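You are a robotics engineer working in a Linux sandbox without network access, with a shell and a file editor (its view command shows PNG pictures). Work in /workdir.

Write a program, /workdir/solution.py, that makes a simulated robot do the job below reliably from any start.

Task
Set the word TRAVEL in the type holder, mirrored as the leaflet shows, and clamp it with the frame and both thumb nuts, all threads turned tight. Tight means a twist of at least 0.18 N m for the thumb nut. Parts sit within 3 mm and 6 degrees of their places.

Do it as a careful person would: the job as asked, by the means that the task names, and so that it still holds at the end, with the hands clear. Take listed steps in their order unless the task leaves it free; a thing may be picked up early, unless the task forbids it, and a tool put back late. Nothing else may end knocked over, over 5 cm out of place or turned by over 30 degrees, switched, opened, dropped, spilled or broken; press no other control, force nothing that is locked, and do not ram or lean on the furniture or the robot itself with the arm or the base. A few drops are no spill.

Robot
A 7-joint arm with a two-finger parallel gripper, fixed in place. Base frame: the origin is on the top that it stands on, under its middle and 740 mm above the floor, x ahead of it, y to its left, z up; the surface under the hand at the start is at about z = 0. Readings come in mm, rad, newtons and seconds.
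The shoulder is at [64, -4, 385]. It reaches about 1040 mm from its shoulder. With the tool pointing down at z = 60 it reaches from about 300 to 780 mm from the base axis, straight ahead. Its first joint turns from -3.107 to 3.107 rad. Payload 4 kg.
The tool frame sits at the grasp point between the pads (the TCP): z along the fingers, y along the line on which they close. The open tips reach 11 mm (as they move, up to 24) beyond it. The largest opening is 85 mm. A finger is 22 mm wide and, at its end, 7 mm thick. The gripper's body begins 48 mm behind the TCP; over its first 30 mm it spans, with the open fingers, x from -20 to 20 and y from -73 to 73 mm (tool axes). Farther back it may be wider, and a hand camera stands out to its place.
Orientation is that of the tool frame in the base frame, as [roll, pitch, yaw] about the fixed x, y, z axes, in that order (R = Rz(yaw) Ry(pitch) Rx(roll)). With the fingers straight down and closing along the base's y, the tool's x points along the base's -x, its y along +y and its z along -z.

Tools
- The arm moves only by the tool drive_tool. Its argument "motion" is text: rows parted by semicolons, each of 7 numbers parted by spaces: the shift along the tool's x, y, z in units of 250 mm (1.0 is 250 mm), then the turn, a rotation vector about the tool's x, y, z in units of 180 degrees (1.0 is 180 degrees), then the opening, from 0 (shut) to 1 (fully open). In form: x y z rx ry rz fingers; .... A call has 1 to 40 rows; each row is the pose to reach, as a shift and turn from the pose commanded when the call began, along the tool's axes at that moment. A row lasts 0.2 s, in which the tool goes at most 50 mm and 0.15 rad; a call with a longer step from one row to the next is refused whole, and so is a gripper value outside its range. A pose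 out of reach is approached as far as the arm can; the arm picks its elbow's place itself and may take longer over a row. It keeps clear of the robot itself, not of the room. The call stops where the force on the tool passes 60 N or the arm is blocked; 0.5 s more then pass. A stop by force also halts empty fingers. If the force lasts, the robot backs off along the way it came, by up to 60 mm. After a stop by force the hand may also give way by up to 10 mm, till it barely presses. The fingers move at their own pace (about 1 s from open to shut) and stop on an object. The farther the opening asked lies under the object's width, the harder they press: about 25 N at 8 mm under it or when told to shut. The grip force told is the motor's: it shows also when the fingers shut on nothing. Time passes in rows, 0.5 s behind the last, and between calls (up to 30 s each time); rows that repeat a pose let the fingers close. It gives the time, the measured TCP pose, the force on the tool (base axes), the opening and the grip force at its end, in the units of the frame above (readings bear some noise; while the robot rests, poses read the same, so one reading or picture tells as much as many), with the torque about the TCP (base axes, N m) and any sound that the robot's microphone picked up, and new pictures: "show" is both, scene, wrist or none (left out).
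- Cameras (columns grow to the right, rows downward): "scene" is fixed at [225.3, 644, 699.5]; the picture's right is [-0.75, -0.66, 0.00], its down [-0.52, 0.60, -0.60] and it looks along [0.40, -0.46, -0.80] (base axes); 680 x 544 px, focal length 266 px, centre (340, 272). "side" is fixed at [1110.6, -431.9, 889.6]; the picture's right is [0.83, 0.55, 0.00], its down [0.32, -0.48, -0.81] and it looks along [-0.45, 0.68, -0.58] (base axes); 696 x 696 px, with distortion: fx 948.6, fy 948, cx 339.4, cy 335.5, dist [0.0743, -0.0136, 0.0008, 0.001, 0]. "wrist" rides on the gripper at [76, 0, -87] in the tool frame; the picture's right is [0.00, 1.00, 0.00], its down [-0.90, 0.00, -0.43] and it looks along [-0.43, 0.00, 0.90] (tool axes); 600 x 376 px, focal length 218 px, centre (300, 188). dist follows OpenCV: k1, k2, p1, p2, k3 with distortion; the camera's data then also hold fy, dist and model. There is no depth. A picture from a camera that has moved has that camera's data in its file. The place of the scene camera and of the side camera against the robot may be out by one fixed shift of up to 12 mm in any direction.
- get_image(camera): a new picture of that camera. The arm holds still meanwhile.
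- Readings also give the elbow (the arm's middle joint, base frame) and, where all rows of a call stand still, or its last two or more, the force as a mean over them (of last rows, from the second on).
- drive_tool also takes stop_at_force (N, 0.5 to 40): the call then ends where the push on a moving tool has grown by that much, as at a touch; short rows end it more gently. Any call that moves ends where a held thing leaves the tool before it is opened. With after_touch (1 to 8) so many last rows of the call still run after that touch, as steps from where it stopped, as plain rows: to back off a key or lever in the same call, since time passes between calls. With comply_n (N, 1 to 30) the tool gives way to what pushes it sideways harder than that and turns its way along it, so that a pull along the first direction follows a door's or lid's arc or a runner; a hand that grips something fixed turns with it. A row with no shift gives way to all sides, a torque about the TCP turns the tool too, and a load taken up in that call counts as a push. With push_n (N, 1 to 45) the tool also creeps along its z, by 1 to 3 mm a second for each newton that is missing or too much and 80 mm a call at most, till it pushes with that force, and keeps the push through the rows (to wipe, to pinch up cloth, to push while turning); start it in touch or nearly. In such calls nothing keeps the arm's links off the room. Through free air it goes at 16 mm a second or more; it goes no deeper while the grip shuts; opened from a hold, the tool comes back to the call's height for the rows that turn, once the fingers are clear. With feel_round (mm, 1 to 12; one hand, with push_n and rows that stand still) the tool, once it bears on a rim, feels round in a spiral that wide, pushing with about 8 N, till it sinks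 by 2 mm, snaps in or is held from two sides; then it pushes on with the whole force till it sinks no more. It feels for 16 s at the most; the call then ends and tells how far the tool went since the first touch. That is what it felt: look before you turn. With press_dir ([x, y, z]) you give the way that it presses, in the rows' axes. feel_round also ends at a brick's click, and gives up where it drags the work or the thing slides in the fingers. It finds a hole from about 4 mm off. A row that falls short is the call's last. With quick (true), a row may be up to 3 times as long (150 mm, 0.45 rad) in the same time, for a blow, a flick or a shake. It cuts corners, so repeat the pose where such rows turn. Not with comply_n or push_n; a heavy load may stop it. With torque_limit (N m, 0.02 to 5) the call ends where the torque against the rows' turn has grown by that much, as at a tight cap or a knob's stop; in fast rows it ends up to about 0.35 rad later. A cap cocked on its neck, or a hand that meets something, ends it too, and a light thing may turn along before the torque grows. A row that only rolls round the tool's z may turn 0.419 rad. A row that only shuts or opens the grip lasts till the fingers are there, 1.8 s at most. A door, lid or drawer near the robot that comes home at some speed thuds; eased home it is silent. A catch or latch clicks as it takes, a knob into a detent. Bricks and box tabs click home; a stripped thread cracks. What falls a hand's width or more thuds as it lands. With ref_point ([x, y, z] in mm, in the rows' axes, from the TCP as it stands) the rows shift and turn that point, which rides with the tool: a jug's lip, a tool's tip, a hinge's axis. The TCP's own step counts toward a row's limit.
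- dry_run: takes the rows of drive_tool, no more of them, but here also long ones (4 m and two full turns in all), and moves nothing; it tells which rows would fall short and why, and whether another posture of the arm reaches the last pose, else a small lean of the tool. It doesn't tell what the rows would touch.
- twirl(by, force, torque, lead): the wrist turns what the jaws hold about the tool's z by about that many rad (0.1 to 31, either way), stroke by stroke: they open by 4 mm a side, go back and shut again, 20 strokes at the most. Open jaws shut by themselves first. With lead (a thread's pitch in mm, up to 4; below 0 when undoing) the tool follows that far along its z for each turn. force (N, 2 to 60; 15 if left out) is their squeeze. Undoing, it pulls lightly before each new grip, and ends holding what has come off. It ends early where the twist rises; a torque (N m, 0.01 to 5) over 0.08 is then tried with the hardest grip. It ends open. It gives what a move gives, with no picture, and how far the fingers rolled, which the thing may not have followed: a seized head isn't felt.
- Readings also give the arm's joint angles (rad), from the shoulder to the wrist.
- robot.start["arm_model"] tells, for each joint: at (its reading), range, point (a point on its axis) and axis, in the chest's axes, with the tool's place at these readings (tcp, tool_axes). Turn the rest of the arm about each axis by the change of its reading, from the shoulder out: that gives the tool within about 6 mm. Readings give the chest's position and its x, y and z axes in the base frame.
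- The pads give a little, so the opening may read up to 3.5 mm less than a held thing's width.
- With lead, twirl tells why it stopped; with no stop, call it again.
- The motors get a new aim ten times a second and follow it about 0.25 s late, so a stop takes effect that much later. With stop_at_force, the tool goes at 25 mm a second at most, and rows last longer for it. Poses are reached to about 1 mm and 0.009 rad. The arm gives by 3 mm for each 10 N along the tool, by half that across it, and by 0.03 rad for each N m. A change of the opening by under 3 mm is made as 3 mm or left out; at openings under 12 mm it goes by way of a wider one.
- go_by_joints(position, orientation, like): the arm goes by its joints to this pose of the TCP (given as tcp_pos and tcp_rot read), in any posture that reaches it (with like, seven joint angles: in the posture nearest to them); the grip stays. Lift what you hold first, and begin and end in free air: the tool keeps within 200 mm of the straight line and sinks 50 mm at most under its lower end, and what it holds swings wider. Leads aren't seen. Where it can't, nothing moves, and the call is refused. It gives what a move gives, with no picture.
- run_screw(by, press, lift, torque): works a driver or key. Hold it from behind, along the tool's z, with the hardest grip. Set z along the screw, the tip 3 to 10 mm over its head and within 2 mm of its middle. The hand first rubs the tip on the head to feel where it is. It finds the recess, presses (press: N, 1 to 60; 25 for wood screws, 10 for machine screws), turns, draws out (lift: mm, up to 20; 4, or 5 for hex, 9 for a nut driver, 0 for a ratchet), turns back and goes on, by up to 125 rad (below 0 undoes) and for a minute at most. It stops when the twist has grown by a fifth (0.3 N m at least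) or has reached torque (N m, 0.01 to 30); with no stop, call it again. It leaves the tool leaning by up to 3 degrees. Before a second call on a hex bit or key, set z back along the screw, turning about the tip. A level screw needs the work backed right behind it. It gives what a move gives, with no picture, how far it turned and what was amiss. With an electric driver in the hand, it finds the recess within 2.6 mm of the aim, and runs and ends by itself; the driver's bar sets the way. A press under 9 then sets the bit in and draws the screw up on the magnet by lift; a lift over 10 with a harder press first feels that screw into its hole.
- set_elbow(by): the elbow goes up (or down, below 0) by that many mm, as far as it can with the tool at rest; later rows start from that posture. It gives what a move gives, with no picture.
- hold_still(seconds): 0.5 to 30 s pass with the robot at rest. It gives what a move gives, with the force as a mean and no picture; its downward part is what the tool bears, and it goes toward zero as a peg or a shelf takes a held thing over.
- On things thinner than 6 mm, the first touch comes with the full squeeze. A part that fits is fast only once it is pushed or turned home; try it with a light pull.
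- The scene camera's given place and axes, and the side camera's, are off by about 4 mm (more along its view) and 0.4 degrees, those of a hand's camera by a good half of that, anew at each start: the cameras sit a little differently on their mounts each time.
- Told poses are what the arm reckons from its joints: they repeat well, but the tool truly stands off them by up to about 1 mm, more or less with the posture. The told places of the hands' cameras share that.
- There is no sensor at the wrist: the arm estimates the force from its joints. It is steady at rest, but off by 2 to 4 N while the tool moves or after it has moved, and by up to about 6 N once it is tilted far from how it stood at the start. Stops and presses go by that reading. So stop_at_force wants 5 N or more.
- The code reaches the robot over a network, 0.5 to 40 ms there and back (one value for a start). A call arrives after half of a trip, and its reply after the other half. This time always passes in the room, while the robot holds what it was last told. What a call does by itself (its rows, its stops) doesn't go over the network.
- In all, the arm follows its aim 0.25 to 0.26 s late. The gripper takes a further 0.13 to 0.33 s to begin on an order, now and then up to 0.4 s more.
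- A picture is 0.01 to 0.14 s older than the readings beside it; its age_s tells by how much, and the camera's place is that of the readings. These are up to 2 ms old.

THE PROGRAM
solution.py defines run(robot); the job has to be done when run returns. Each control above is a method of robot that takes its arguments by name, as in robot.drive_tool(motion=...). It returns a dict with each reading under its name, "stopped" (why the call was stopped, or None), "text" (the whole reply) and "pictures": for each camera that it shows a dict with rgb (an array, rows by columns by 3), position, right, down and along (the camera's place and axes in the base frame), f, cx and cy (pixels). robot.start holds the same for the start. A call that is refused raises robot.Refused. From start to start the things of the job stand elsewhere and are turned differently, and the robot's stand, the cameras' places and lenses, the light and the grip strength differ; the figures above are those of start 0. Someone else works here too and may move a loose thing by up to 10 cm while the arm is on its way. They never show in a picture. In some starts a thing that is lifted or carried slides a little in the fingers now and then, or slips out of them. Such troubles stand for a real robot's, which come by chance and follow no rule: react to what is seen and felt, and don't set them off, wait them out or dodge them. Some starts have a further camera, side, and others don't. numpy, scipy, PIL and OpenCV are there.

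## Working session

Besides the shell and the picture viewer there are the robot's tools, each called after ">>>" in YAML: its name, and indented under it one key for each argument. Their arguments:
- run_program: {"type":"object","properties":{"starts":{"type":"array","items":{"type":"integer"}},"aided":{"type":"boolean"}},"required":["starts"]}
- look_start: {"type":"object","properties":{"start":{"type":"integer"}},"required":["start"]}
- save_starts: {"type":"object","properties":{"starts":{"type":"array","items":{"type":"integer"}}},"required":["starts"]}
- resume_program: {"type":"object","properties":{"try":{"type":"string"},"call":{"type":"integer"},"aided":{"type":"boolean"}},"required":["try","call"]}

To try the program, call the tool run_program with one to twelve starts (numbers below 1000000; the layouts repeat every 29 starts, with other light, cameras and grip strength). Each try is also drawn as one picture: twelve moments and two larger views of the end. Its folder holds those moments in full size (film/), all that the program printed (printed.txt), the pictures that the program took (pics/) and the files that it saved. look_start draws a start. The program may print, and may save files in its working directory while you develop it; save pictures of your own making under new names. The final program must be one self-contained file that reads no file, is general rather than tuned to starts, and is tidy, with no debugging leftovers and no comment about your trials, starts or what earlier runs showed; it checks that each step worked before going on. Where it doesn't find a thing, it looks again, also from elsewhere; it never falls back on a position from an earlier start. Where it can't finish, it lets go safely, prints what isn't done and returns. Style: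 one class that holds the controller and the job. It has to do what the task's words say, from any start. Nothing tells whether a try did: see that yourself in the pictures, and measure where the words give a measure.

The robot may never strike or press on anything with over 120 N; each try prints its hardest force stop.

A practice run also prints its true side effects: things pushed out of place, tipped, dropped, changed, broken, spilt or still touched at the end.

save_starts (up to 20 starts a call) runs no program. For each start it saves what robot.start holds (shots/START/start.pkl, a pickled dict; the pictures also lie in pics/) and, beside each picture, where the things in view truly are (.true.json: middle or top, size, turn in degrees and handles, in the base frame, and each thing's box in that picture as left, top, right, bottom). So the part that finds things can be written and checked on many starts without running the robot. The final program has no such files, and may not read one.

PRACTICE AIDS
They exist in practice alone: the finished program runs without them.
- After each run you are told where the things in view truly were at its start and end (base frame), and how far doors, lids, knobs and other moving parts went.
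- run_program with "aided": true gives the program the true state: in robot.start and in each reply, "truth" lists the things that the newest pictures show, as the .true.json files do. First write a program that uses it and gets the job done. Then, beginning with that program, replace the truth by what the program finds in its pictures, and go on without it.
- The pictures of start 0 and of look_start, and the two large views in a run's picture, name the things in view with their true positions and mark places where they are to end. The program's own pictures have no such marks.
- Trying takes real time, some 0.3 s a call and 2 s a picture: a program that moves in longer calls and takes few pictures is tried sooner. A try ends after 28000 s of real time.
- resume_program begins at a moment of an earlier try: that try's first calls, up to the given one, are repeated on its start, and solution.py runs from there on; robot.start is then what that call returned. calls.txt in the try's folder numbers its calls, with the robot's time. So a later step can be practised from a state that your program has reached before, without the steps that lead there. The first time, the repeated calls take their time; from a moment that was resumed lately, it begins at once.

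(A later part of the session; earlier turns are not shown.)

View /tmp/a.png

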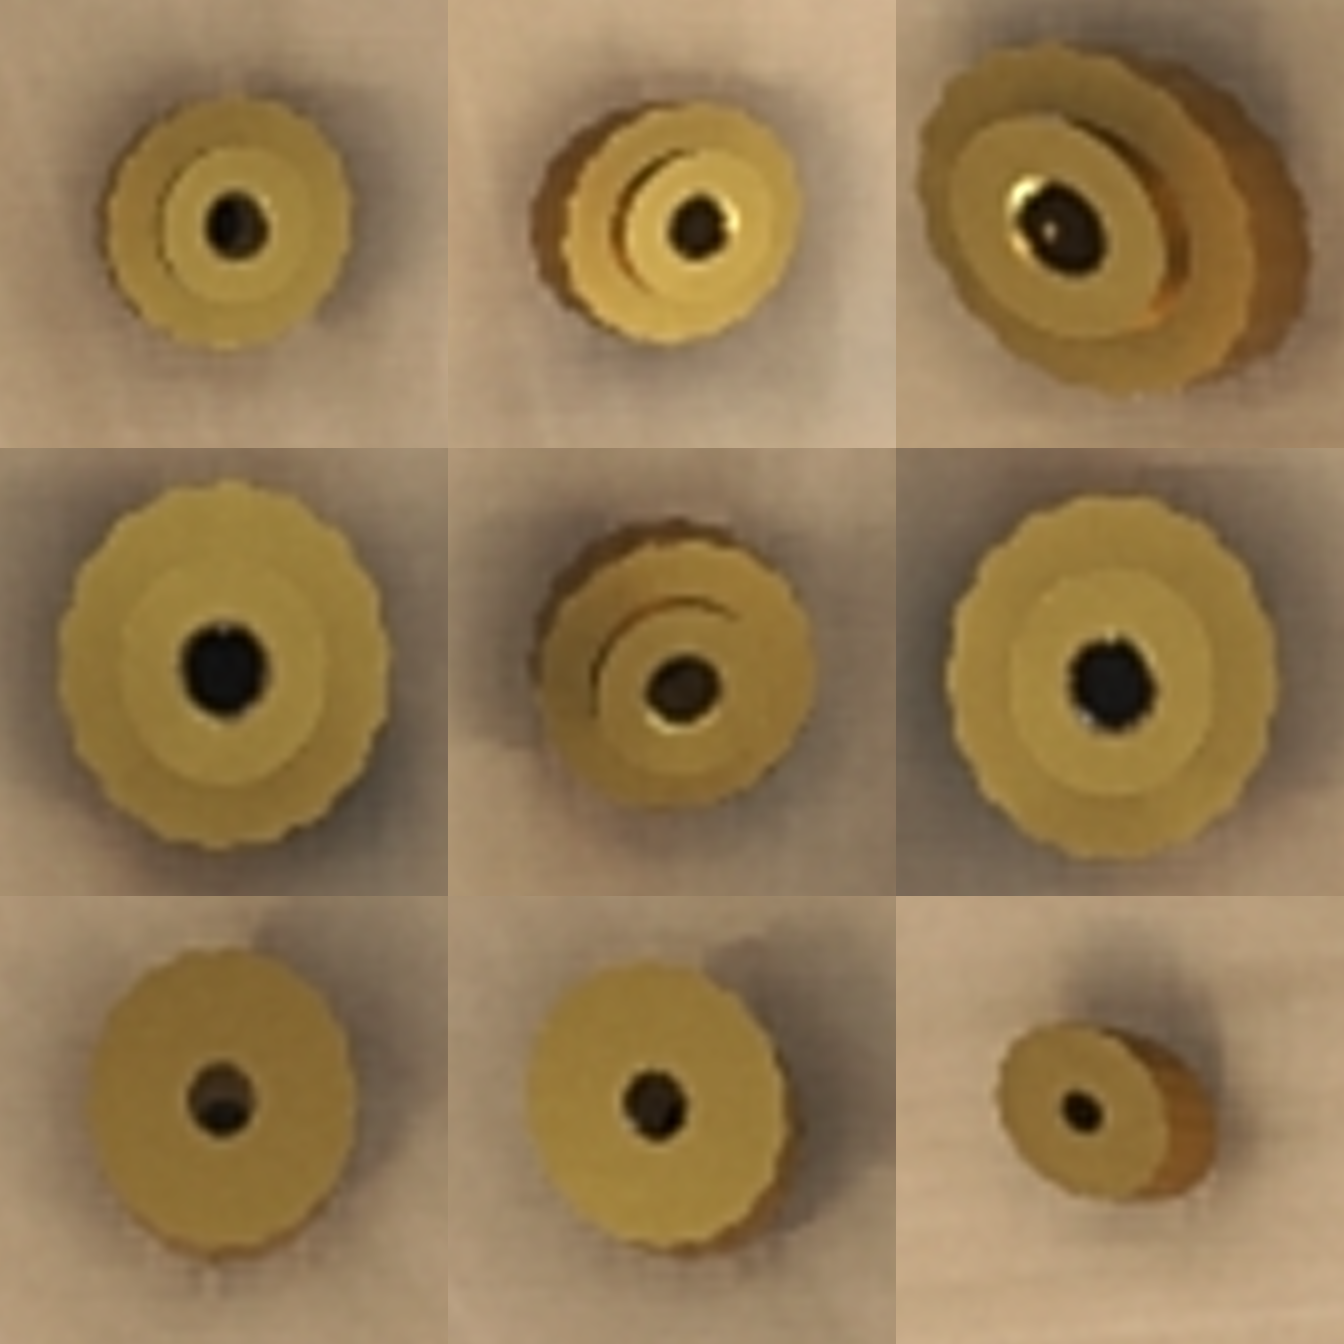

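```bash
cd /workdir; cat dev/p6_arm.py; cat dev/p2_cam.py
```

```text
# ---------------------------------------------------------------- the arm and the hand

# A stance is the hand's x, y, z, yaw and lean. With yaw the camera's side of the hand points that way;
# with lean the hand is turned about the line on which it closes, so that the camera rises.
SHOULDER = np.array([60.0, 0.0, 385.0])
UPPER_ARM, FOREARM, WRIST_TO_TCP, WIDE_OPEN = 420.8, 314.4, 309.5, 85.0

# The joints' limits with some room to spare. The first joint stops short of the pole on the robot's plate.
LIMITS = np.array([(-165, 97), (-125, 125), (-175, 175), (0, 150), (-125, 125), (-112, 112), (-170, 170)], float).T
ROBOT = skin([box((-90, 130), (-145, 205), (70, 100)), box((15, 105), 45, (100, 430)),
              box((-95, -20), (120, 195), (100, 700))], 15)


def tool_pose(stance):
    return level(*stance[:4]) @ turn(x=180) @ turn(y=stance[4])


def stance_of(pose):
    return np.array([*pose[:3, 3], heading(pose[:3, 1]) + 90, np.degrees(np.arctan2(pose[2, 0], -pose[2, 2]))])


def raised(stance, height):
    return stance + [0, 0, height, 0, 0]


def wrist_of(stance):
    """The wrist's centre, from the shoulder."""
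    return apply(tool_pose(stance), [0, 0, -WRIST_TO_TCP]) - SHOULDER


def tool_at(joints):
    """The tool's pose at these joint angles."""
    q1, q2, q3, q4, q5, q6, q7 = joints
    elbow = level(*SHOULDER, q1) @ turn(y=q2) @ level(0, -11.8, 0, -q3) @ shift(0, 13, UPPER_ARM)
    return elbow @ turn(y=q4) @ level(0, 0, FOREARM, -q5) @ turn(y=q6) @ level(0, 0, WRIST_TO_TCP, 180 - q7)


def postures(stance, margin=0.0):
    """The sets of joint angles that give this stance with the elbow straight up, that far within the limits."""
    wrist = wrist_of(stance)
    if not 250 + margin < np.linalg.norm(wrist) < 728 - margin or np.hypot(*wrist[:2]) < 170:
        return []
    bend = np.arccos(np.clip((wrist @ wrist - UPPER_ARM ** 2 - FOREARM ** 2) / (2 * UPPER_ARM * FOREARM), -1, 1))
    q1, q4 = heading(wrist), np.degrees(bend)
    q2 = heading([wrist[2], np.hypot(*wrist[:2])]) - heading([UPPER_ARM / FOREARM + np.cos(bend), np.sin(bend)])
    hand = turn(y=-q2 - q4) @ turn(z=-q1) @ tool_pose(stance)
    q5 = -heading(hand[:2, 2]) if np.hypot(*hand[:2, 2]) > 0.05 else 0.0
    hand = turn(z=q5) @ hand
    q6 = heading([hand[2, 2], hand[0, 2]])
    q7 = 180 - heading((turn(y=-q6) @ hand)[:2, 0])
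    both = wrap(np.array([[q1, q2, 0, q4, q5, q6, q7], [q1, q2, 0, q4, q5 + 180, -q6, q7 + 180]]))
    return [joints for joints in both if (LIMITS[0] + margin < joints).all() and (joints < LIMITS[1] - margin).all()]


def reachable(stance, margin):
    return bool(postures(stance, margin))


def strain(stance):
    """How far the wrist is wound at this stance."""
    return min((abs(joints[4]) + abs(joints[6]) for joints in postures(stance)), default=360)


@lru_cache(maxsize=None)
def hand_boxes(opening):
    """The hand in its own axes: tight around the finger ends, with room to spare around all else."""
    tip, pad = finger_tip(opening), opening / 2
    fingers = [box(11, sorted((side * pad, side * (pad + thickness))), (tip - far, tip - near))
               for side in (-1, 1) for thickness, near, far in ((7.5, 0, 18), (13, 18, 34))]
    return np.array(fingers + [
        box(20, pad + 32, (-60, tip - 34)), box(22, 66 + opening / 7, (-92, -30)), box(42, 49, (-152, -70)),
        box(52, 52, (-360, -150)), box((38, 106), 25, (-122, -77)), box((38, 105), 49, (-180, -130)),
        box((-75, -38), 23, (-129, -81))])


def lowest(tool, opening, held=None):
    """The height of the lowest point of the hand and what it holds."""
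    low = (hand_boxes(opening) * tool[2, :3]).min(1).sum(1).min() + tool[2, 3]
    return low if held is None else min(low, apply(tool @ held.grip, shape_of(held.kind).cloud)[:, 2].min())


def clearance(tool, opening, cloud, held=None):
    """How far the hand and what it holds keep from the cloud of obstacles, counted up to 20 mm."""
    gap = 20.0
    bodies = [(tool, hand_boxes(opening))] + ([] if held is None else [(tool @ held.grip, shape_of(held.kind).boxes)])
    for pose, boxes in bodies:
        points = apply(inverse(pose), cloud)
        points = points[((points > np.min(boxes, (0, 1)) - gap) & (points < np.max(boxes, (0, 1)) + gap)).all(1)]
        gap = min(gap, box_distance(points, boxes).min()) if len(points) else gap
    return gap


def descent_clearance(tool, opening, cloud):
    return min(clearance(shift(z=height) @ tool, opening, cloud) for height in (0, 12, 24))


def between(a, b, most):
    """Evenly spaced points from a (left out) to b, no more than that far apart in any one of their numbers."""
    return np.linspace(a, b, int(np.ceil(max(1, *abs(b - a) / most))) + 1)[1:]


def change(start, goal):
    """From one stance to another, turning the short way round."""
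    return np.r_[(goal - start)[:3], wrap(goal - start)[3:]]


def straight(start, goal, step):
    """The tool's poses on the straight way from one stance to another."""
    return [tool_pose(stance) for stance in between(start, start + change(start, goal), [step] * 3 + [5, 5])]


def sweep(a, b):
    """The tool's poses on the way from one posture to another, with all joints turning evenly."""
    return [tool_at(joints) for joints in between(np.array(a), np.array(b), [1.2] * 4 + [2, 2, 4])]


def plan_route(start, joints, goal, opening, cloud, held, floor, allowed=lambda place: True):
    """A way by the joints from the start stance to near the goal: up and across, by a detour if need be.

    The hand keeps above the floor height, off the cloud of obstacles and to the allowed places.
    Returns the postures to pass and the stance at their end, or None if all ways are blocked.
    """
    @lru_cache(maxsize=None)
    def free(a, b, floor, gap=6):
        tools = sweep(a, b)
        return all(allowed(tool[:3, 3]) and lowest(tool, opening, held) > floor
                   and clearance(tool, opening, cloud, held) > gap for tool in tools[2::5] + tools)

    @lru_cache(maxsize=None)
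    def departures(x, y, height):
        lift = max(0.0, floor + height - start_height)
        ways = postures(start + [x, y, lift, 0, 0], -11) if lift > 2 or x or y else [joints]
        ways = [(*way[:6], np.clip(joints[6] + wrap(way[6] - joints[6]), *LIMITS[:, 6])) for way in ways]
        return [way for way in ways if free(tuple(joints), way, min(floor, start_height - 5), min(6, start_gap - 2))]

    @lru_cache(maxsize=None)
    def arrivals(x, y, height):
        end = goal + [x, y, max(0.0, floor + height - lowest(tool_pose(goal), opening, held)), 0, 0]
        clear = all(reachable(stance, -4) and clearance(tool_pose(stance), opening, cloud, held) > 1
                    for stance in between(goal, end, 15))
        return [(tuple(way), end) for way in postures(end) if clear]

    def detoured(a, b, offset):
        middle = (tool_at(a) + tool_at(b))[:3, 3] / 2 + offset
        return [[a, (*way[:6], twist), b] for way in postures(np.r_[middle, heading(middle - SHOULDER), 0])
                for twist in ((a[6] + b[6]) / 2, a[6], b[6])]

    start_height = lowest(tool_pose(start), opening, held)
    start_gap = clearance(tool_pose(start), opening, cloud, held)
    detours = [None] + [offset for size in (60, 130, 220) for offset in ring(size, 0, 8)]
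    low, high = ([(0, 0, height) for height in heights] for heights in ((10, 35, 65), (105, 170, 280)))
    aslant = [tuple(step) for size, height in ((45, 10), (100, 25)) for step in ring(size, height, 8)]
    for steps, bends in ((low, detours), (low + aslant, [None]), (low + high, detours), (low + aslant, detours)):
        ends = sorted(product(steps, repeat=2), key=lambda pair: np.linalg.norm(pair, axis=1).sum())
        for detour, (first, last) in product(bends, ends):
            pairs = product(departures(*first), arrivals(*last))
            for a, (b, end) in sorted(pairs, key=lambda pair: abs(pair[0][4] - pair[1][0][4])):
                for way in [[a, b]] if detour is None else detoured(a, b, detour):
                    if all(free(p, q, floor) for p, q in zip(way, way[1:])):
                        return np.array(way), end
    return None


def grip_faces(part):
    """For each way to take the part: the line to close on, the width, and points of the side that the pads meet."""
    if part.kind == "frame":
        return [((0, 1, 0), 36, grid(x + spread(-9, 9, 2), [0], [22.5, 24, 25.5])) for x in (0, -25, 25, -45, 45)]
    if part.kind == "nut":
        return [(axis, 26, grid([0], [0], spread(1, 13, 0.5))) for axis in ring(1, 0, 24)[:12]]
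    return [((0, 1, 0), 20, grid(spread(-7.5, 7.5, 1), [0], spread(0.5, 15.5, 1))),
            ((1, 0, 0), 16, grid([0], spread(-9.5, 9.5, 1), spread(0.5, 15.5, 1)))]


def quarter_turns(part, closing):
    """No turn, and the quarter turns about the closing line that bring a fallen part nearest to standing upright."""
    ups = {angle: (turn(*(closing * angle)) @ part.pose)[2, 2] for angle in (-90, 90)}
    return [0] + [angle for angle, up in ups.items() if up > max(ups.values()) - 0.5 and not upright(part)]


def carrying_grips(part):
    """Ways to pick the part up in order to set it down elsewhere, a fallen part with a quarter turn.

    Each is a cost, the stance, the part's width and the turn about the closing line; the cheapest come first.
    In a tight corner a sort may be taken askew.
    """
    grips = []
    body = apply(part.pose, shape_of(part.kind).cloud)
    skews = [0, -15, 15, -30, 30] if shape_of(part.kind) is SORT else [0]
    for (axis, width, side), flip, skew in product(grip_faces(part), (-90, 90), skews):
        if abs(part.pose[2, :3] @ axis) > 0.3:
            continue
        yaw, side = heading(part.pose[:3, :3] @ axis) + flip + skew, apply(part.pose, side)
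        off_centre = np.linalg.norm((side.mean(0) - body.mean(0))[:2])
        closing = tool_pose([0, 0, 0, yaw, 0])[:3, 1]
        for angle, lean in product([0] if skew else quarter_turns(part, closing), range(-45, 56, 5)):
            if not -45 <= lean + angle <= 55 or (part.kind == "frame" and not -25 <= lean <= 40):
                continue
            axes = tool_pose([0, 0, 0, yaw, lean])[:3, :3]
            offsets = grid(range(-8, 9), [0], range(-4, 13))
            tips = side.mean(0) + offsets @ axes.T
            corners = tips[:, None] + np.array([[-11], [11]]) * axes[:, 0]
            room = np.min([(corners @ up).min(1) - (body @ up).min()
                           for up in (np.eye(3)[2], turn(*(closing * angle))[2, :3])], 0)
            local = (side - tips[:, None]) @ axes
            cover = np.clip(np.minimum(11 - abs(local[..., 0]), -local[..., 2]) / 3, 0, 1).mean(1)
            costs = 2 / np.minimum(cover + 1e-3, 0.7) + 0.5 * np.maximum(6 - room, 0) + 0.1 * abs(offsets[:, 0])
            costs += 0.03 * (abs(lean) + abs(lean + angle)) + 0.1 * off_centre - 0.02 * room + 0.25 * abs(skew)
            costs += 0 if angle or upright(part) else 30
            for best in {np.where(room > least, costs, np.inf).argmin() for least in (1.5, 13)}:
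                if room[best] > 1.5 and cover[best] > 0.08:
                    stance = np.r_[tips[best] - finger_tip(width) * axes[:, 2], yaw, lean]
                    grips.append((costs[best], stance, width, angle))
    return sorted(grips, key=lambda grip: grip[0])


def span_of(part, stance):
    """How wide the part is along the line on which the hand closes."""
    return np.ptp(apply(part.pose, shape_of(part.kind).cloud) @ tool_pose(stance)[:3, 1])


def setting_grips(part):
    """Ways to take an upright part from straight above, fit for putting it in its place: cost, stance and width."""
    if part.kind == "frame":
        ways = [(cost, x, 19, yaw, 36) for cost, x in ((0, 0), (2, -15), (2, 15)) for yaw in (0, 180)]
    elif part.kind == "nut":
        ways = [(cost, 0, z, yaw, 26) for cost, z in ((0, 3.5), (4, 7)) for yaw in range(0, 360, 15)]
    else:
        ways = [(cost, -5.5, z, yaw, 20) for cost, z in ((0, 9.5), (2, 11.3), (6, 13.2)) for yaw in (0, 180)]
    return [(cost, stance_of(part.pose @ level(x, 0, z + finger_tip(width), yaw) @ turn(x=180)), width)
            for cost, x, z, yaw, width in ways]


# ---------------------------------------------------------------- pictures

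def finger_tip(opening):
    """How far the finger tips reach beyond the TCP."""
    return np.interp(opening, [20, 36, 60, 85], [24.3, 23.1, 19.0, 11.1])


def make_view(picture, tool, opening):
    """A wrist picture with its camera pose, and its colours as redness, yellowness and brightness."""
    told = shift(*picture["position"])
    axes = np.stack([picture[name] for name in ("right", "down", "along")], 1)
    told[:3, :3] = Rotation.from_matrix(axes).as_matrix()
    rgb = np.asarray(picture["rgb"])[..., :3].astype(np.float32)
    red, green, blue = np.log(cv2.GaussianBlur(rgb, (0, 0), 0.8) + 4).transpose(2, 0, 1)
    view = SimpleNamespace(rgb=rgb, colour=np.dstack([red - green, green - blue, green]), told=told,
                           camera=told, focal=picture["f"], tool=tool, opening=opening,
                           centre=np.array([picture["cx"], picture["cy"]]))
    finger, palm = project(view, apply(tool, [(11, opening / 2, finger_tip(opening)), (30, 0, -48)]))
    row, column = np.indices(rgb.shape[:2])
    aside = abs(column - view.centre[0]) - abs(finger[0] - view.centre[0])
    top = finger[1] - 8 + np.clip(aside - 45, 0, 120) * 0.5
    view.free = ~((row > top) & (aside > -5)) & (row < palm[1] - 8)
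    view.free[:3] = view.free[:, :3] = view.free[:, -3:] = False
    return view


def project(view, points, camera=None):
    local = apply(inverse(view.camera if camera is None else camera), points)
    return view.centre + view.focal * local[..., :2] / np.maximum(local[..., 2:], 1e-3)


def ground(view, pixels, z):
    """Where the rays through these pixels meet the level z."""
    flat = (np.asarray(pixels, float) - view.centre) / view.focal
    ray = flat @ view.camera[:3, :2].T + view.camera[:3, 2]
    eye = view.camera[:3, 3]
    return eye + ray * (z - eye[2]) / np.minimum(ray[..., 2:], -1e-3)


def sample(image, pixels):
    """The image's values at these pixels, which may come in an array of any shape."""
    flat = np.clip(pixels.reshape(-1, 2) - 0.5, -9, 9999).astype(np.float32)
    block = np.resize(flat, (len(flat) // 1024 + 1, 1024, 2))
    values = cv2.remap(image, block, None, cv2.INTER_LINEAR, borderMode=cv2.BORDER_REPLICATE)
    return values.reshape(-1, *image.shape[2:])[:len(flat)].reshape(*pixels.shape[:-1], *image.shape[2:])


def in_sight(view, points):
    return sample(view.free.astype(np.float32), project(view, points)) > 0.99


def placed(poses, points):
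    """Points as they lie for each row (x, y, yaw) of the poses."""
    poses, points = np.asarray(poses, float), np.asarray(points, float)
    flat = (points[:, 0] + 1j * points[:, 1]) * np.exp(1j * np.radians(poses[:, 2:])) + poses[:, :1] + 1j * poses[:, 1:2]
    return np.stack([flat.real, flat.imag, np.broadcast_to(points[:, 2], flat.shape)], -1)


def probe(view, poses, points):
    """Mean colour at a group of points for each of the poses; NaN where the group is mostly out of sight."""
    world = placed(poses, points)
    seen = in_sight(view, world)
    total = (sample(view.colour, project(view, world)) * seen[..., None]).sum(1)
    return total / np.where(seen.mean(1) >= 0.5, seen.sum(1), np.nan)[:, None]


def match_edges(view, pose, shape, reach):
    """Pair the shape's visible edge points with edges in the picture, up to reach pixels away.

    Returns the points, the pixels found for them, the edges' normals and the share that was found.
    """
    world = apply(pose, shape.edges[:, :3])
    eye = apply(inverse(pose), view.camera[:3, 3])
    edges = shape.edges[in_sight(view, world) & ~hidden(eye, shape.edges[:, :3], shape.boxes)]
    if len(edges) < 4:
        return np.zeros((0, 3)), np.zeros((0, 2)), np.zeros((0, 2)), 0.0
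    at = project(view, apply(pose, edges[:, :3]))
    along = project(view, apply(pose, edges[:, :3] + 0.1 * edges[:, 3:])) - at
    along /= np.linalg.norm(along, axis=1, keepdims=True) + 1e-12
    normal = along[:, ::-1] * [1, -1]
    span = np.arange(-4 * reach - 11, 4 * reach + 12) / 4
    line = at[:, None] + normal[:, None] * span[:, None]
    profile = sum(sample(view.rgb, line + side * along[:, None]) for side in (-1, 0, 1)) / 3
    step = np.linalg.norm(profile[:, 6:] - profile[:, :-6], axis=2)
    span, each = span[3:-3], np.arange(len(at))
    expected = np.zeros(len(at))
    if reach > 2:
        slides = grid(*[np.arange(-reach, reach + 0.1, 0.5)] * 2)
        slides = slides[np.linalg.norm(slides, axis=1) <= reach]
        index = np.rint((slides @ normal.T - span[0]) * 4).astype(int)
        expected = normal @ slides[np.sqrt(step)[each, index].sum(1).argmax()]
    width = min(reach, 3)
    peak = (step * np.exp(-0.5 * ((span - expected[:, None]) / width) ** 2)).argmax(1).clip(2, len(span) - 3)
    before, top, after = step[each, peak - 2], step[each, peak], step[each, peak + 2]
    offset = span[peak] + 0.5 * np.clip(0.5 * (before - after) / np.minimum(before - 2 * top + after, -1e-6), -1, 1)
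    found = (top > 10) & (abs(offset - expected) < width)
    return edges[found, :3], (at + normal * offset[:, None])[found], normal[found], found.mean()


def nudge(values):
    return shift(*values[:3]) @ turn(*values[3:])


def fit_edges(views, pose, shape, reaches, free=(0, 1, 5), mount=None):
    """Move the pose in its free ways (shifts 0 to 2, turns 3 to 5) till the shape's edges lie on the pictures'.

    With a mount (three shifts and three turns), the camera's seat on the hand is fitted as well.
    Returns the pose, the mount and the share of the visible edge points that lie on a picture's edge.
    """
    free, share = list(free), 0.0

    def moved(x):
        values = np.zeros(6)
        values[free] = x[:len(free)]
        return pose @ nudge(values)

    def misfit(x):
        there, seat = moved(x), x[len(free):]
        errors = [((project(view, apply(there, points), view.told @ nudge(seat) if len(seat) else None) - pixels)
                   * normals).sum(1) for view, (points, pixels, normals, _) in zip(views, matches)]
        return np.concatenate(errors + [0.02 * x[:len(free)], 0.05 * seat[:3], 0.5 * seat[3:]])

    for reach in reaches:
        matches = [match_edges(view, pose, shape, reach) for view in views]
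        if sum(len(match[0]) for match in matches) < 8:
            return pose, mount, 0.0
        result = least_squares(misfit, np.r_[np.zeros(len(free)), [] if mount is None else mount],
                               loss="soft_l1" if reach > 2 else "cauchy", f_scale=0.2 * min(reach, 4), max_nfev=15)
        pose = moved(result.x)
        share = np.mean(abs(result.fun) < 0.7) * np.mean([match[3] for match in matches if match[3]])
        if mount is not None:
            mount = result.x[len(free):]
            for view in views:
                view.camera = view.told @ nudge(mount)
    return pose, mount, share
```

```bash
cd /workdir; cat runs/026_start80/printed.txt; grep -v "^ *feel\|^ *-> [-0-9.]* tcp" runs/026_start80/log.txt | cut -c1-330 | head -n 130
```

```text
Trouble with the step 'set the T': no T is to be found.
Trouble with the step 'set the T': the hand can't get at the T.
Trouble with the step 'lay the frame on': no frame is to be found.
Trouble with the step 'lay the frame on': no frame is to be found.
Trouble with the step 'lay the frame on': no frame is to be found.
Trouble with the step 'lay the frame on': no frame is to be found.
Trouble with the step 'set the T': the T doesn't go into the slot.
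Trouble with the step 'recover': something is in the way of the T.
Trouble with the step 'recover': something is in the way of the T.
Trouble with the step 'recover': something is in the way of the T.
Not done: set the T, set the R, set the A, set the V, set the E, set the L, lay the frame on, start the first nut, tighten the first nut, start the second nut, tighten the second nut.
cpu 198 t 1190 calls 866 pics 358 arm 140
locate_holder [] t=0 call=0 pic=0
locate_leaflet [] t=10 call=4 pic=1
-> [<view>, <view>] 
calibrate [[<view>, <view>]] t=13 call=8 pic=3
-> None [639.8  -3.2   0. ] 45.06 mount [-2.51  2.68  1.05  0.5   0.22  0.06] wood [0.2  0.29 4.81]
set_sort [] t=37 call=19 pic=8
  fetch [T, <(4, 4)>] t=37 call=19 pic=8
    find [T] t=37 call=19 pic=8
      survey [] t=37 call=19 pic=8
      -> None <spot [-513.7, 72.3, 0.0] -45.1>0.13 <spot [-416.3, 118.7, 0.0] -45.1>0.23 <spot [-361.3, 46.7, 0.0] -45.1>0.28 <spot [-293.5, 93.2, 0.0] -45.1>0.42 <spot [-369.8, -21.1, 0.0] -45.1>0.40 <spot [-200.3, 59.2, 0.0] -45.1>0.40 <spot [-175.0, 8.4, 0.0] -45.1>0.36 <spot [-96.6, 73.9, 0.0] -45.1>0.35 <spot [162.0, 276.9,
      examine [[717.0, 229.3, 14.5]] t=64 call=35 pic=15
        recognise_fallen [[<view>, <view>], [723.0, 238.3, 14.5]] t=68 call=39 pic=17
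      -> [<other [229.6, 111.7, 0.0] -45.1>] 
      examine [[800.8, 241.3, 14.5]] t=68 call=39 pic=17
        recognise_fallen [[<view>, <view>], [800.8, 256.3, 14.5]] t=73 call=43 pic=19
      -> [<other [297.3, 69.3, 0.0] -45.1>] 
      examine [[764.9, 277.2, 14.5]] t=73 call=43 pic=19
        recognise_fallen [[<view>, <view>], [767.9, 286.2, 14.5]] t=78 call=47 pic=21
      -> [<other [295.3, 113.8, 0.0] -45.1>, <spot [295.2, 71.3, 0.0] -45.1>] 
      examine [[722.9, 319.1, 14.5]] t=78 call=47 pic=21
        recognise_fallen [[<view>, <view>], [722.9, 331.1, 14.5]] t=83 call=51 pic=23
      -> [<other [295.3, 177.3, 0.0] -45.1>] 
      examine [[797.9, 256.2, 14.5]] t=83 call=51 pic=23
        recognise_fallen [[<view>, <view>], [797.9, 256.2, 14.5]] t=88 call=55 pic=25
      -> [<other [295.2, 71.3, 0.0] -45.1>, <spot [295.2, 109.5, 0.0] -45.1>] 
      examine [[770.9, 283.2, 14.5]] t=88 call=55 pic=25
        recognise_fallen [[<view>, <view>], [761.9, 280.2, 14.5]] t=94 call=59 pic=27
      -> [<other [286.8, 113.8, 0.0] -45.1>, <spot [297.3, 73.5, 0.0] -45.1>] 
      examine [[797.9, 259.2, 14.5]] t=94 call=59 pic=27
        recognise_fallen [[<view>, <view>], [797.9, 256.2, 14.5]] t=97 call=63 pic=29
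      -> [<other [295.2, 71.3, 0.0] -45.1>, <spot [297.4, 111.6, 0.0] -45.1>] 
      examine [[770.9, 286.2, 14.5]] t=97 call=63 pic=29
        recognise_fallen [[<view>, <view>], [764.9, 283.2, 14.5]] t=101 call=67 pic=31
      -> [<other [291.0, 113.8, 0.0] -45.1>, <spot [297.3, 73.5, 0.0] -45.1>] 
      examine [[797.9, 259.2, 14.5]] t=101 call=67 pic=31
        recognise_fallen [[<view>, <view>], [797.9, 256.2, 14.5]] t=106 call=71 pic=33
      -> [<other [295.2, 71.3, 0.0] -45.1>, <spot [297.4, 111.6, 0.0] -45.1>] 
      examine [[770.9, 286.2, 14.5]] t=106 call=71 pic=33
        recognise_fallen [[<view>, <view>], [764.9, 283.2, 14.5]] t=111 call=75 pic=35
      -> [<other [291.0, 113.8, 0.0] -45.1>, <spot [297.3, 73.5, 0.0] -45.1>] 
      examine [[797.9, 259.2, 14.5]] t=111 call=75 pic=35
        recognise_fallen [[<view>, <view>], [797.9, 256.2, 14.5]] t=115 call=79 pic=37
      -> [<other [295.2, 71.3, 0.0] -45.1>, <spot [295.3, 113.8, 0.0] -45.1>] 
      examine [[767.9, 286.2, 14.5]] t=115 call=79 pic=37
        recognise_fallen [[<view>, <view>], [767.9, 286.2, 14.5]] t=120 call=83 pic=39
      -> [<other [295.3, 113.8, 0.0] -45.1>, <spot [297.3, 73.5, 0.0] -45.1>] 
      examine [[797.9, 259.2, 14.5]] t=120 call=83 pic=39
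        recognise_fallen [[<view>, <view>], [797.9, 256.2, 14.5]] t=126 call=87 pic=41
      -> [<other [295.2, 71.3, 0.0] -45.1>, <spot [297.4, 111.6, 0.0] -45.1>] 
      examine [[770.9, 286.2, 14.5]] t=126 call=87 pic=41
        recognise_fallen [[<view>, <view>], [761.9, 280.2, 14.5]] t=131 call=91 pic=43
      -> [<other [286.8, 113.8, 0.0] -45.1>, <spot [297.3, 73.5, 0.0] -45.1>] 
      examine [[797.9, 259.2, 14.5]] t=131 call=91 pic=43
        recognise_fallen [[<view>, <view>], [797.9, 256.2, 14.5]] t=134 call=95 pic=45
      -> [<other [295.2, 71.3, 0.0] -45.1>, <spot [295.2, 109.5, 0.0] -45.1>] 
      examine [[770.9, 283.2, 14.5]] t=134 call=95 pic=45
        recognise_fallen [[<view>, <view>], [764.9, 283.2, 14.5]] t=138 call=99 pic=47
      -> [<other [291.0, 113.8, 0.0] -45.1>, <spot [295.2, 71.3, 0.0] -45.1>] 
      examine [[797.9, 256.2, 14.5]] t=138 call=99 pic=47
        recognise_fallen [[<view>, <view>], [797.9, 256.2, 14.5]] t=142 call=103 pic=49
      -> [<other [295.2, 71.3, 0.0] -45.1>, <spot [297.4, 111.6, 0.0] -45.1>] 
      examine [[770.9, 286.2, 14.5]] t=142 call=103 pic=49
        recognise_fallen [[<view>, <view>], [761.9, 280.2, 14.5]] t=146 call=107 pic=51
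      -> [<other [286.8, 113.8, 0.0] -45.1>, <spot [297.3, 73.5, 0.0] -45.1>] 
      examine [[797.9, 259.2, 14.5]] t=146 call=107 pic=51
        recognise_fallen [[<view>, <view>], [797.9, 256.2, 14.5]] t=149 call=111 pic=53
      -> [<other [295.2, 71.3, 0.0] -45.1>, <spot [297.4, 111.6, 0.0] -45.1>] 
      examine [[770.9, 286.2, 14.5]] t=149 call=111 pic=53
        recognise_fallen [[<view>, <view>], [761.9, 280.2, 14.5]] t=154 call=115 pic=55
      -> [<other [286.8, 113.8, 0.0] -45.1>, <spot [297.3, 73.5, 0.0] -45.1>] 
      examine [[797.9, 259.2, 14.5]] t=154 call=115 pic=55
        recognise_fallen [[<view>, <view>], [797.9, 256.2, 14.5]] t=157 call=119 pic=57
      -> [<other [295.2, 71.3, 0.0] -45.1>, <spot [297.4, 111.6, 0.0] -45.1>] 
      examine [[770.9, 286.2, 14.5]] t=157 call=119 pic=57
        recognise_fallen [[<view>, <view>], [767.9, 286.2, 14.5]] t=162 call=123 pic=59
      -> [<other [295.3, 113.8, 0.0] -45.1>, <spot [297.3, 73.5, 0.0] -45.1>] 
      examine [[797.9, 259.2, 14.5]] t=162 call=123 pic=59
        recognise_fallen [[<view>, <view>], [800.9, 259.2, 14.5]] t=166 call=127 pic=61
      -> [<other [299.4, 71.3, 0.0] -45.1>, <spot [297.4, 111.6, 0.0] -45.1>] 
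      examine [[770.9, 286.2, 14.5]] t=166 call=127 pic=61
        recognise_fallen [[<view>, <view>], [764.9, 283.2, 14.5]] t=171 call=131 pic=63
      -> [<other [291.0, 113.8, 0.0] -45.1>, <spot [297.3, 73.5, 0.0] -45.1>] 
      examine [[797.9, 259.2, 14.5]] t=171 call=131 pic=63
        recognise_fallen [[<view>, <view>], [800.9, 256.2, 14.5]] t=174 call=135 pic=65
      -> [<other [297.3, 69.2, 0.0] -45.1>, <spot [297.4, 111.6, 0.0] -45.1>] 
      examine [[770.9, 286.2, 14.5]] t=174 call=135 pic=65
        recognise_fallen [[<view>, <view>], [761.9, 280.2, 14.5]] t=178 call=139 pic=67
      -> [<other [286.8, 113.8, 0.0] -45.1>, <spot [297.3, 73.5, 0.0] -45.1>] 
      examine [[797.9, 259.2, 14.5]] t=178 call=139 pic=67
        recognise_fallen [[<view>, <view>], [797.9, 256.2, 14.5]] t=182 call=143 pic=69
      -> [<other [295.2, 71.3, 0.0] -45.1>, <spot [297.4, 111.6, 0.0] -45.1>] 
      examine [[770.9, 286.2, 14.5]] t=182 call=143 pic=69
        recognise_fallen [[<view>, <view>], [764.9, 283.2, 14.5]] t=187 call=147 pic=71
      -> [<other [291.0, 113.8, 0.0] -45.1>, <spot [297.3, 73.5, 0.0] -45.1>] 
      examine [[797.9, 259.2, 14.5]] t=187 call=147 pic=71
        recognise_fallen [[<view>, <view>], [797.9, 259.2, 14.5]] t=191 call=151 pic=73
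      -> [<other [297.3, 73.5, 0.0] -45.1>, <spot [297.4, 111.6, 0.0] -45.1>] 
      examine [[770.9, 286.2, 14.5]] t=191 call=151 pic=73
        recognise_fallen [[<view>, <view>], [761.9, 280.2, 14.5]] t=195 call=155 pic=75
      -> [<other [286.8, 113.8, 0.0] -45.1>, <spot [297.3, 73.5, 0.0] -45.1>] 
      examine [[797.9, 259.2, 14.5]] t=195 call=155 pic=75
        recognise_fallen [[<view>, <view>], [797.9, 256.2, 14.5]] t=200 call=159 pic=77
      -> [<other [295.2, 71.3, 0.0] -45.1>, <spot [297.4, 111.6, 0.0] -45.1>] 
      examine [[770.9, 286.2, 14.5]] t=200 call=159 pic=77
        recognise_fallen [[<view>, <view>], [767.9, 286.2, 14.5]] t=205 call=163 pic=79
      -> [<other [295.3, 113.8, 0.0] -45.1>, <spot [295.2, 71.3, 0.0] -45.1>] 
      examine [[797.9, 256.2, 14.5]] t=205 call=163 pic=79
        recognise_fallen [[<view>, <view>], [797.9, 256.2, 14.5]] t=211 call=167 pic=81
      -> [<other [295.2, 71.3, 0.0] -45.1>, <spot [293.1, 111.6, 0.0] -45.1>] 
      examine [[767.9, 283.2, 14.5]] t=211 call=167 pic=81
        recognise_fallen [[<view>, <view>], [767.9, 286.2, 14.5]] t=216 call=171 pic=83
      -> [<other [295.3, 113.8, 0.0] -45.1>, <spot [297.3, 73.5, 0.0] -45.1>] 
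      examine [[797.9, 259.2, 14.5]] t=216 call=171 pic=83
        recognise_fallen [[<view>, <view>], [797.9, 256.2, 14.5]] t=220 call=175 pic=85
      -> [<other [295.2, 71.3, 0.0] -45.1>, <spot [297.4, 111.6, 0.0] -45.1>] 
      examine [[770.9, 286.2, 14.5]] t=220 call=175 pic=85
        recognise_fallen [[<view>, <view>], [761.9, 280.2, 14.5]] t=226 call=179 pic=87
      -> [<other [286.8, 113.8, 0.0] -45.1>, <spot [297.3, 73.5, 0.0] -45.1>] 
      examine [[797.9, 259.2, 14.5]] t=226 call=179 pic=87
        recognise_fallen [[<view>, <view>], [800.9, 256.2, 14.5]] t=231 call=183 pic=89
      -> [<other [297.3, 69.2, 0.0] -45.1>, <spot [297.4, 111.6, 0.0] -45.1>] 
      examine [[770.9, 286.2, 14.5]] t=231 call=183 pic=89
        recognise_fallen [[<view>, <view>], [758.9, 280.2, 14.5]] t=236 call=187 pic=91
      -> [<other [284.6, 115.9, 0.0] -45.1>, <spot [297.3, 73.5, 0.0] -45.1>] 
      examine [[797.9, 259.2, 14.5]] t=236 call=187 pic=91
        recognise_fallen [[<view>, <view>], [800.9, 259.2, 14.5]] t=239 call=191 pic=93
      -> [<other [299.4, 71.3, 0.0] -45.1>, <spot [297.4, 111.6, 0.0] -45.1>] 
      examine [[770.9, 286.2, 14.5]] t=239 call=191 pic=93
        recognise_fallen [[<view>, <view>], [764.9, 283.2, 14.5]] t=243 call=195 pic=95
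      -> [<other [291.0, 113.8, 0.0] -45.1>, <spot [297.3, 73.5, 0.0] -45.1>] 
```

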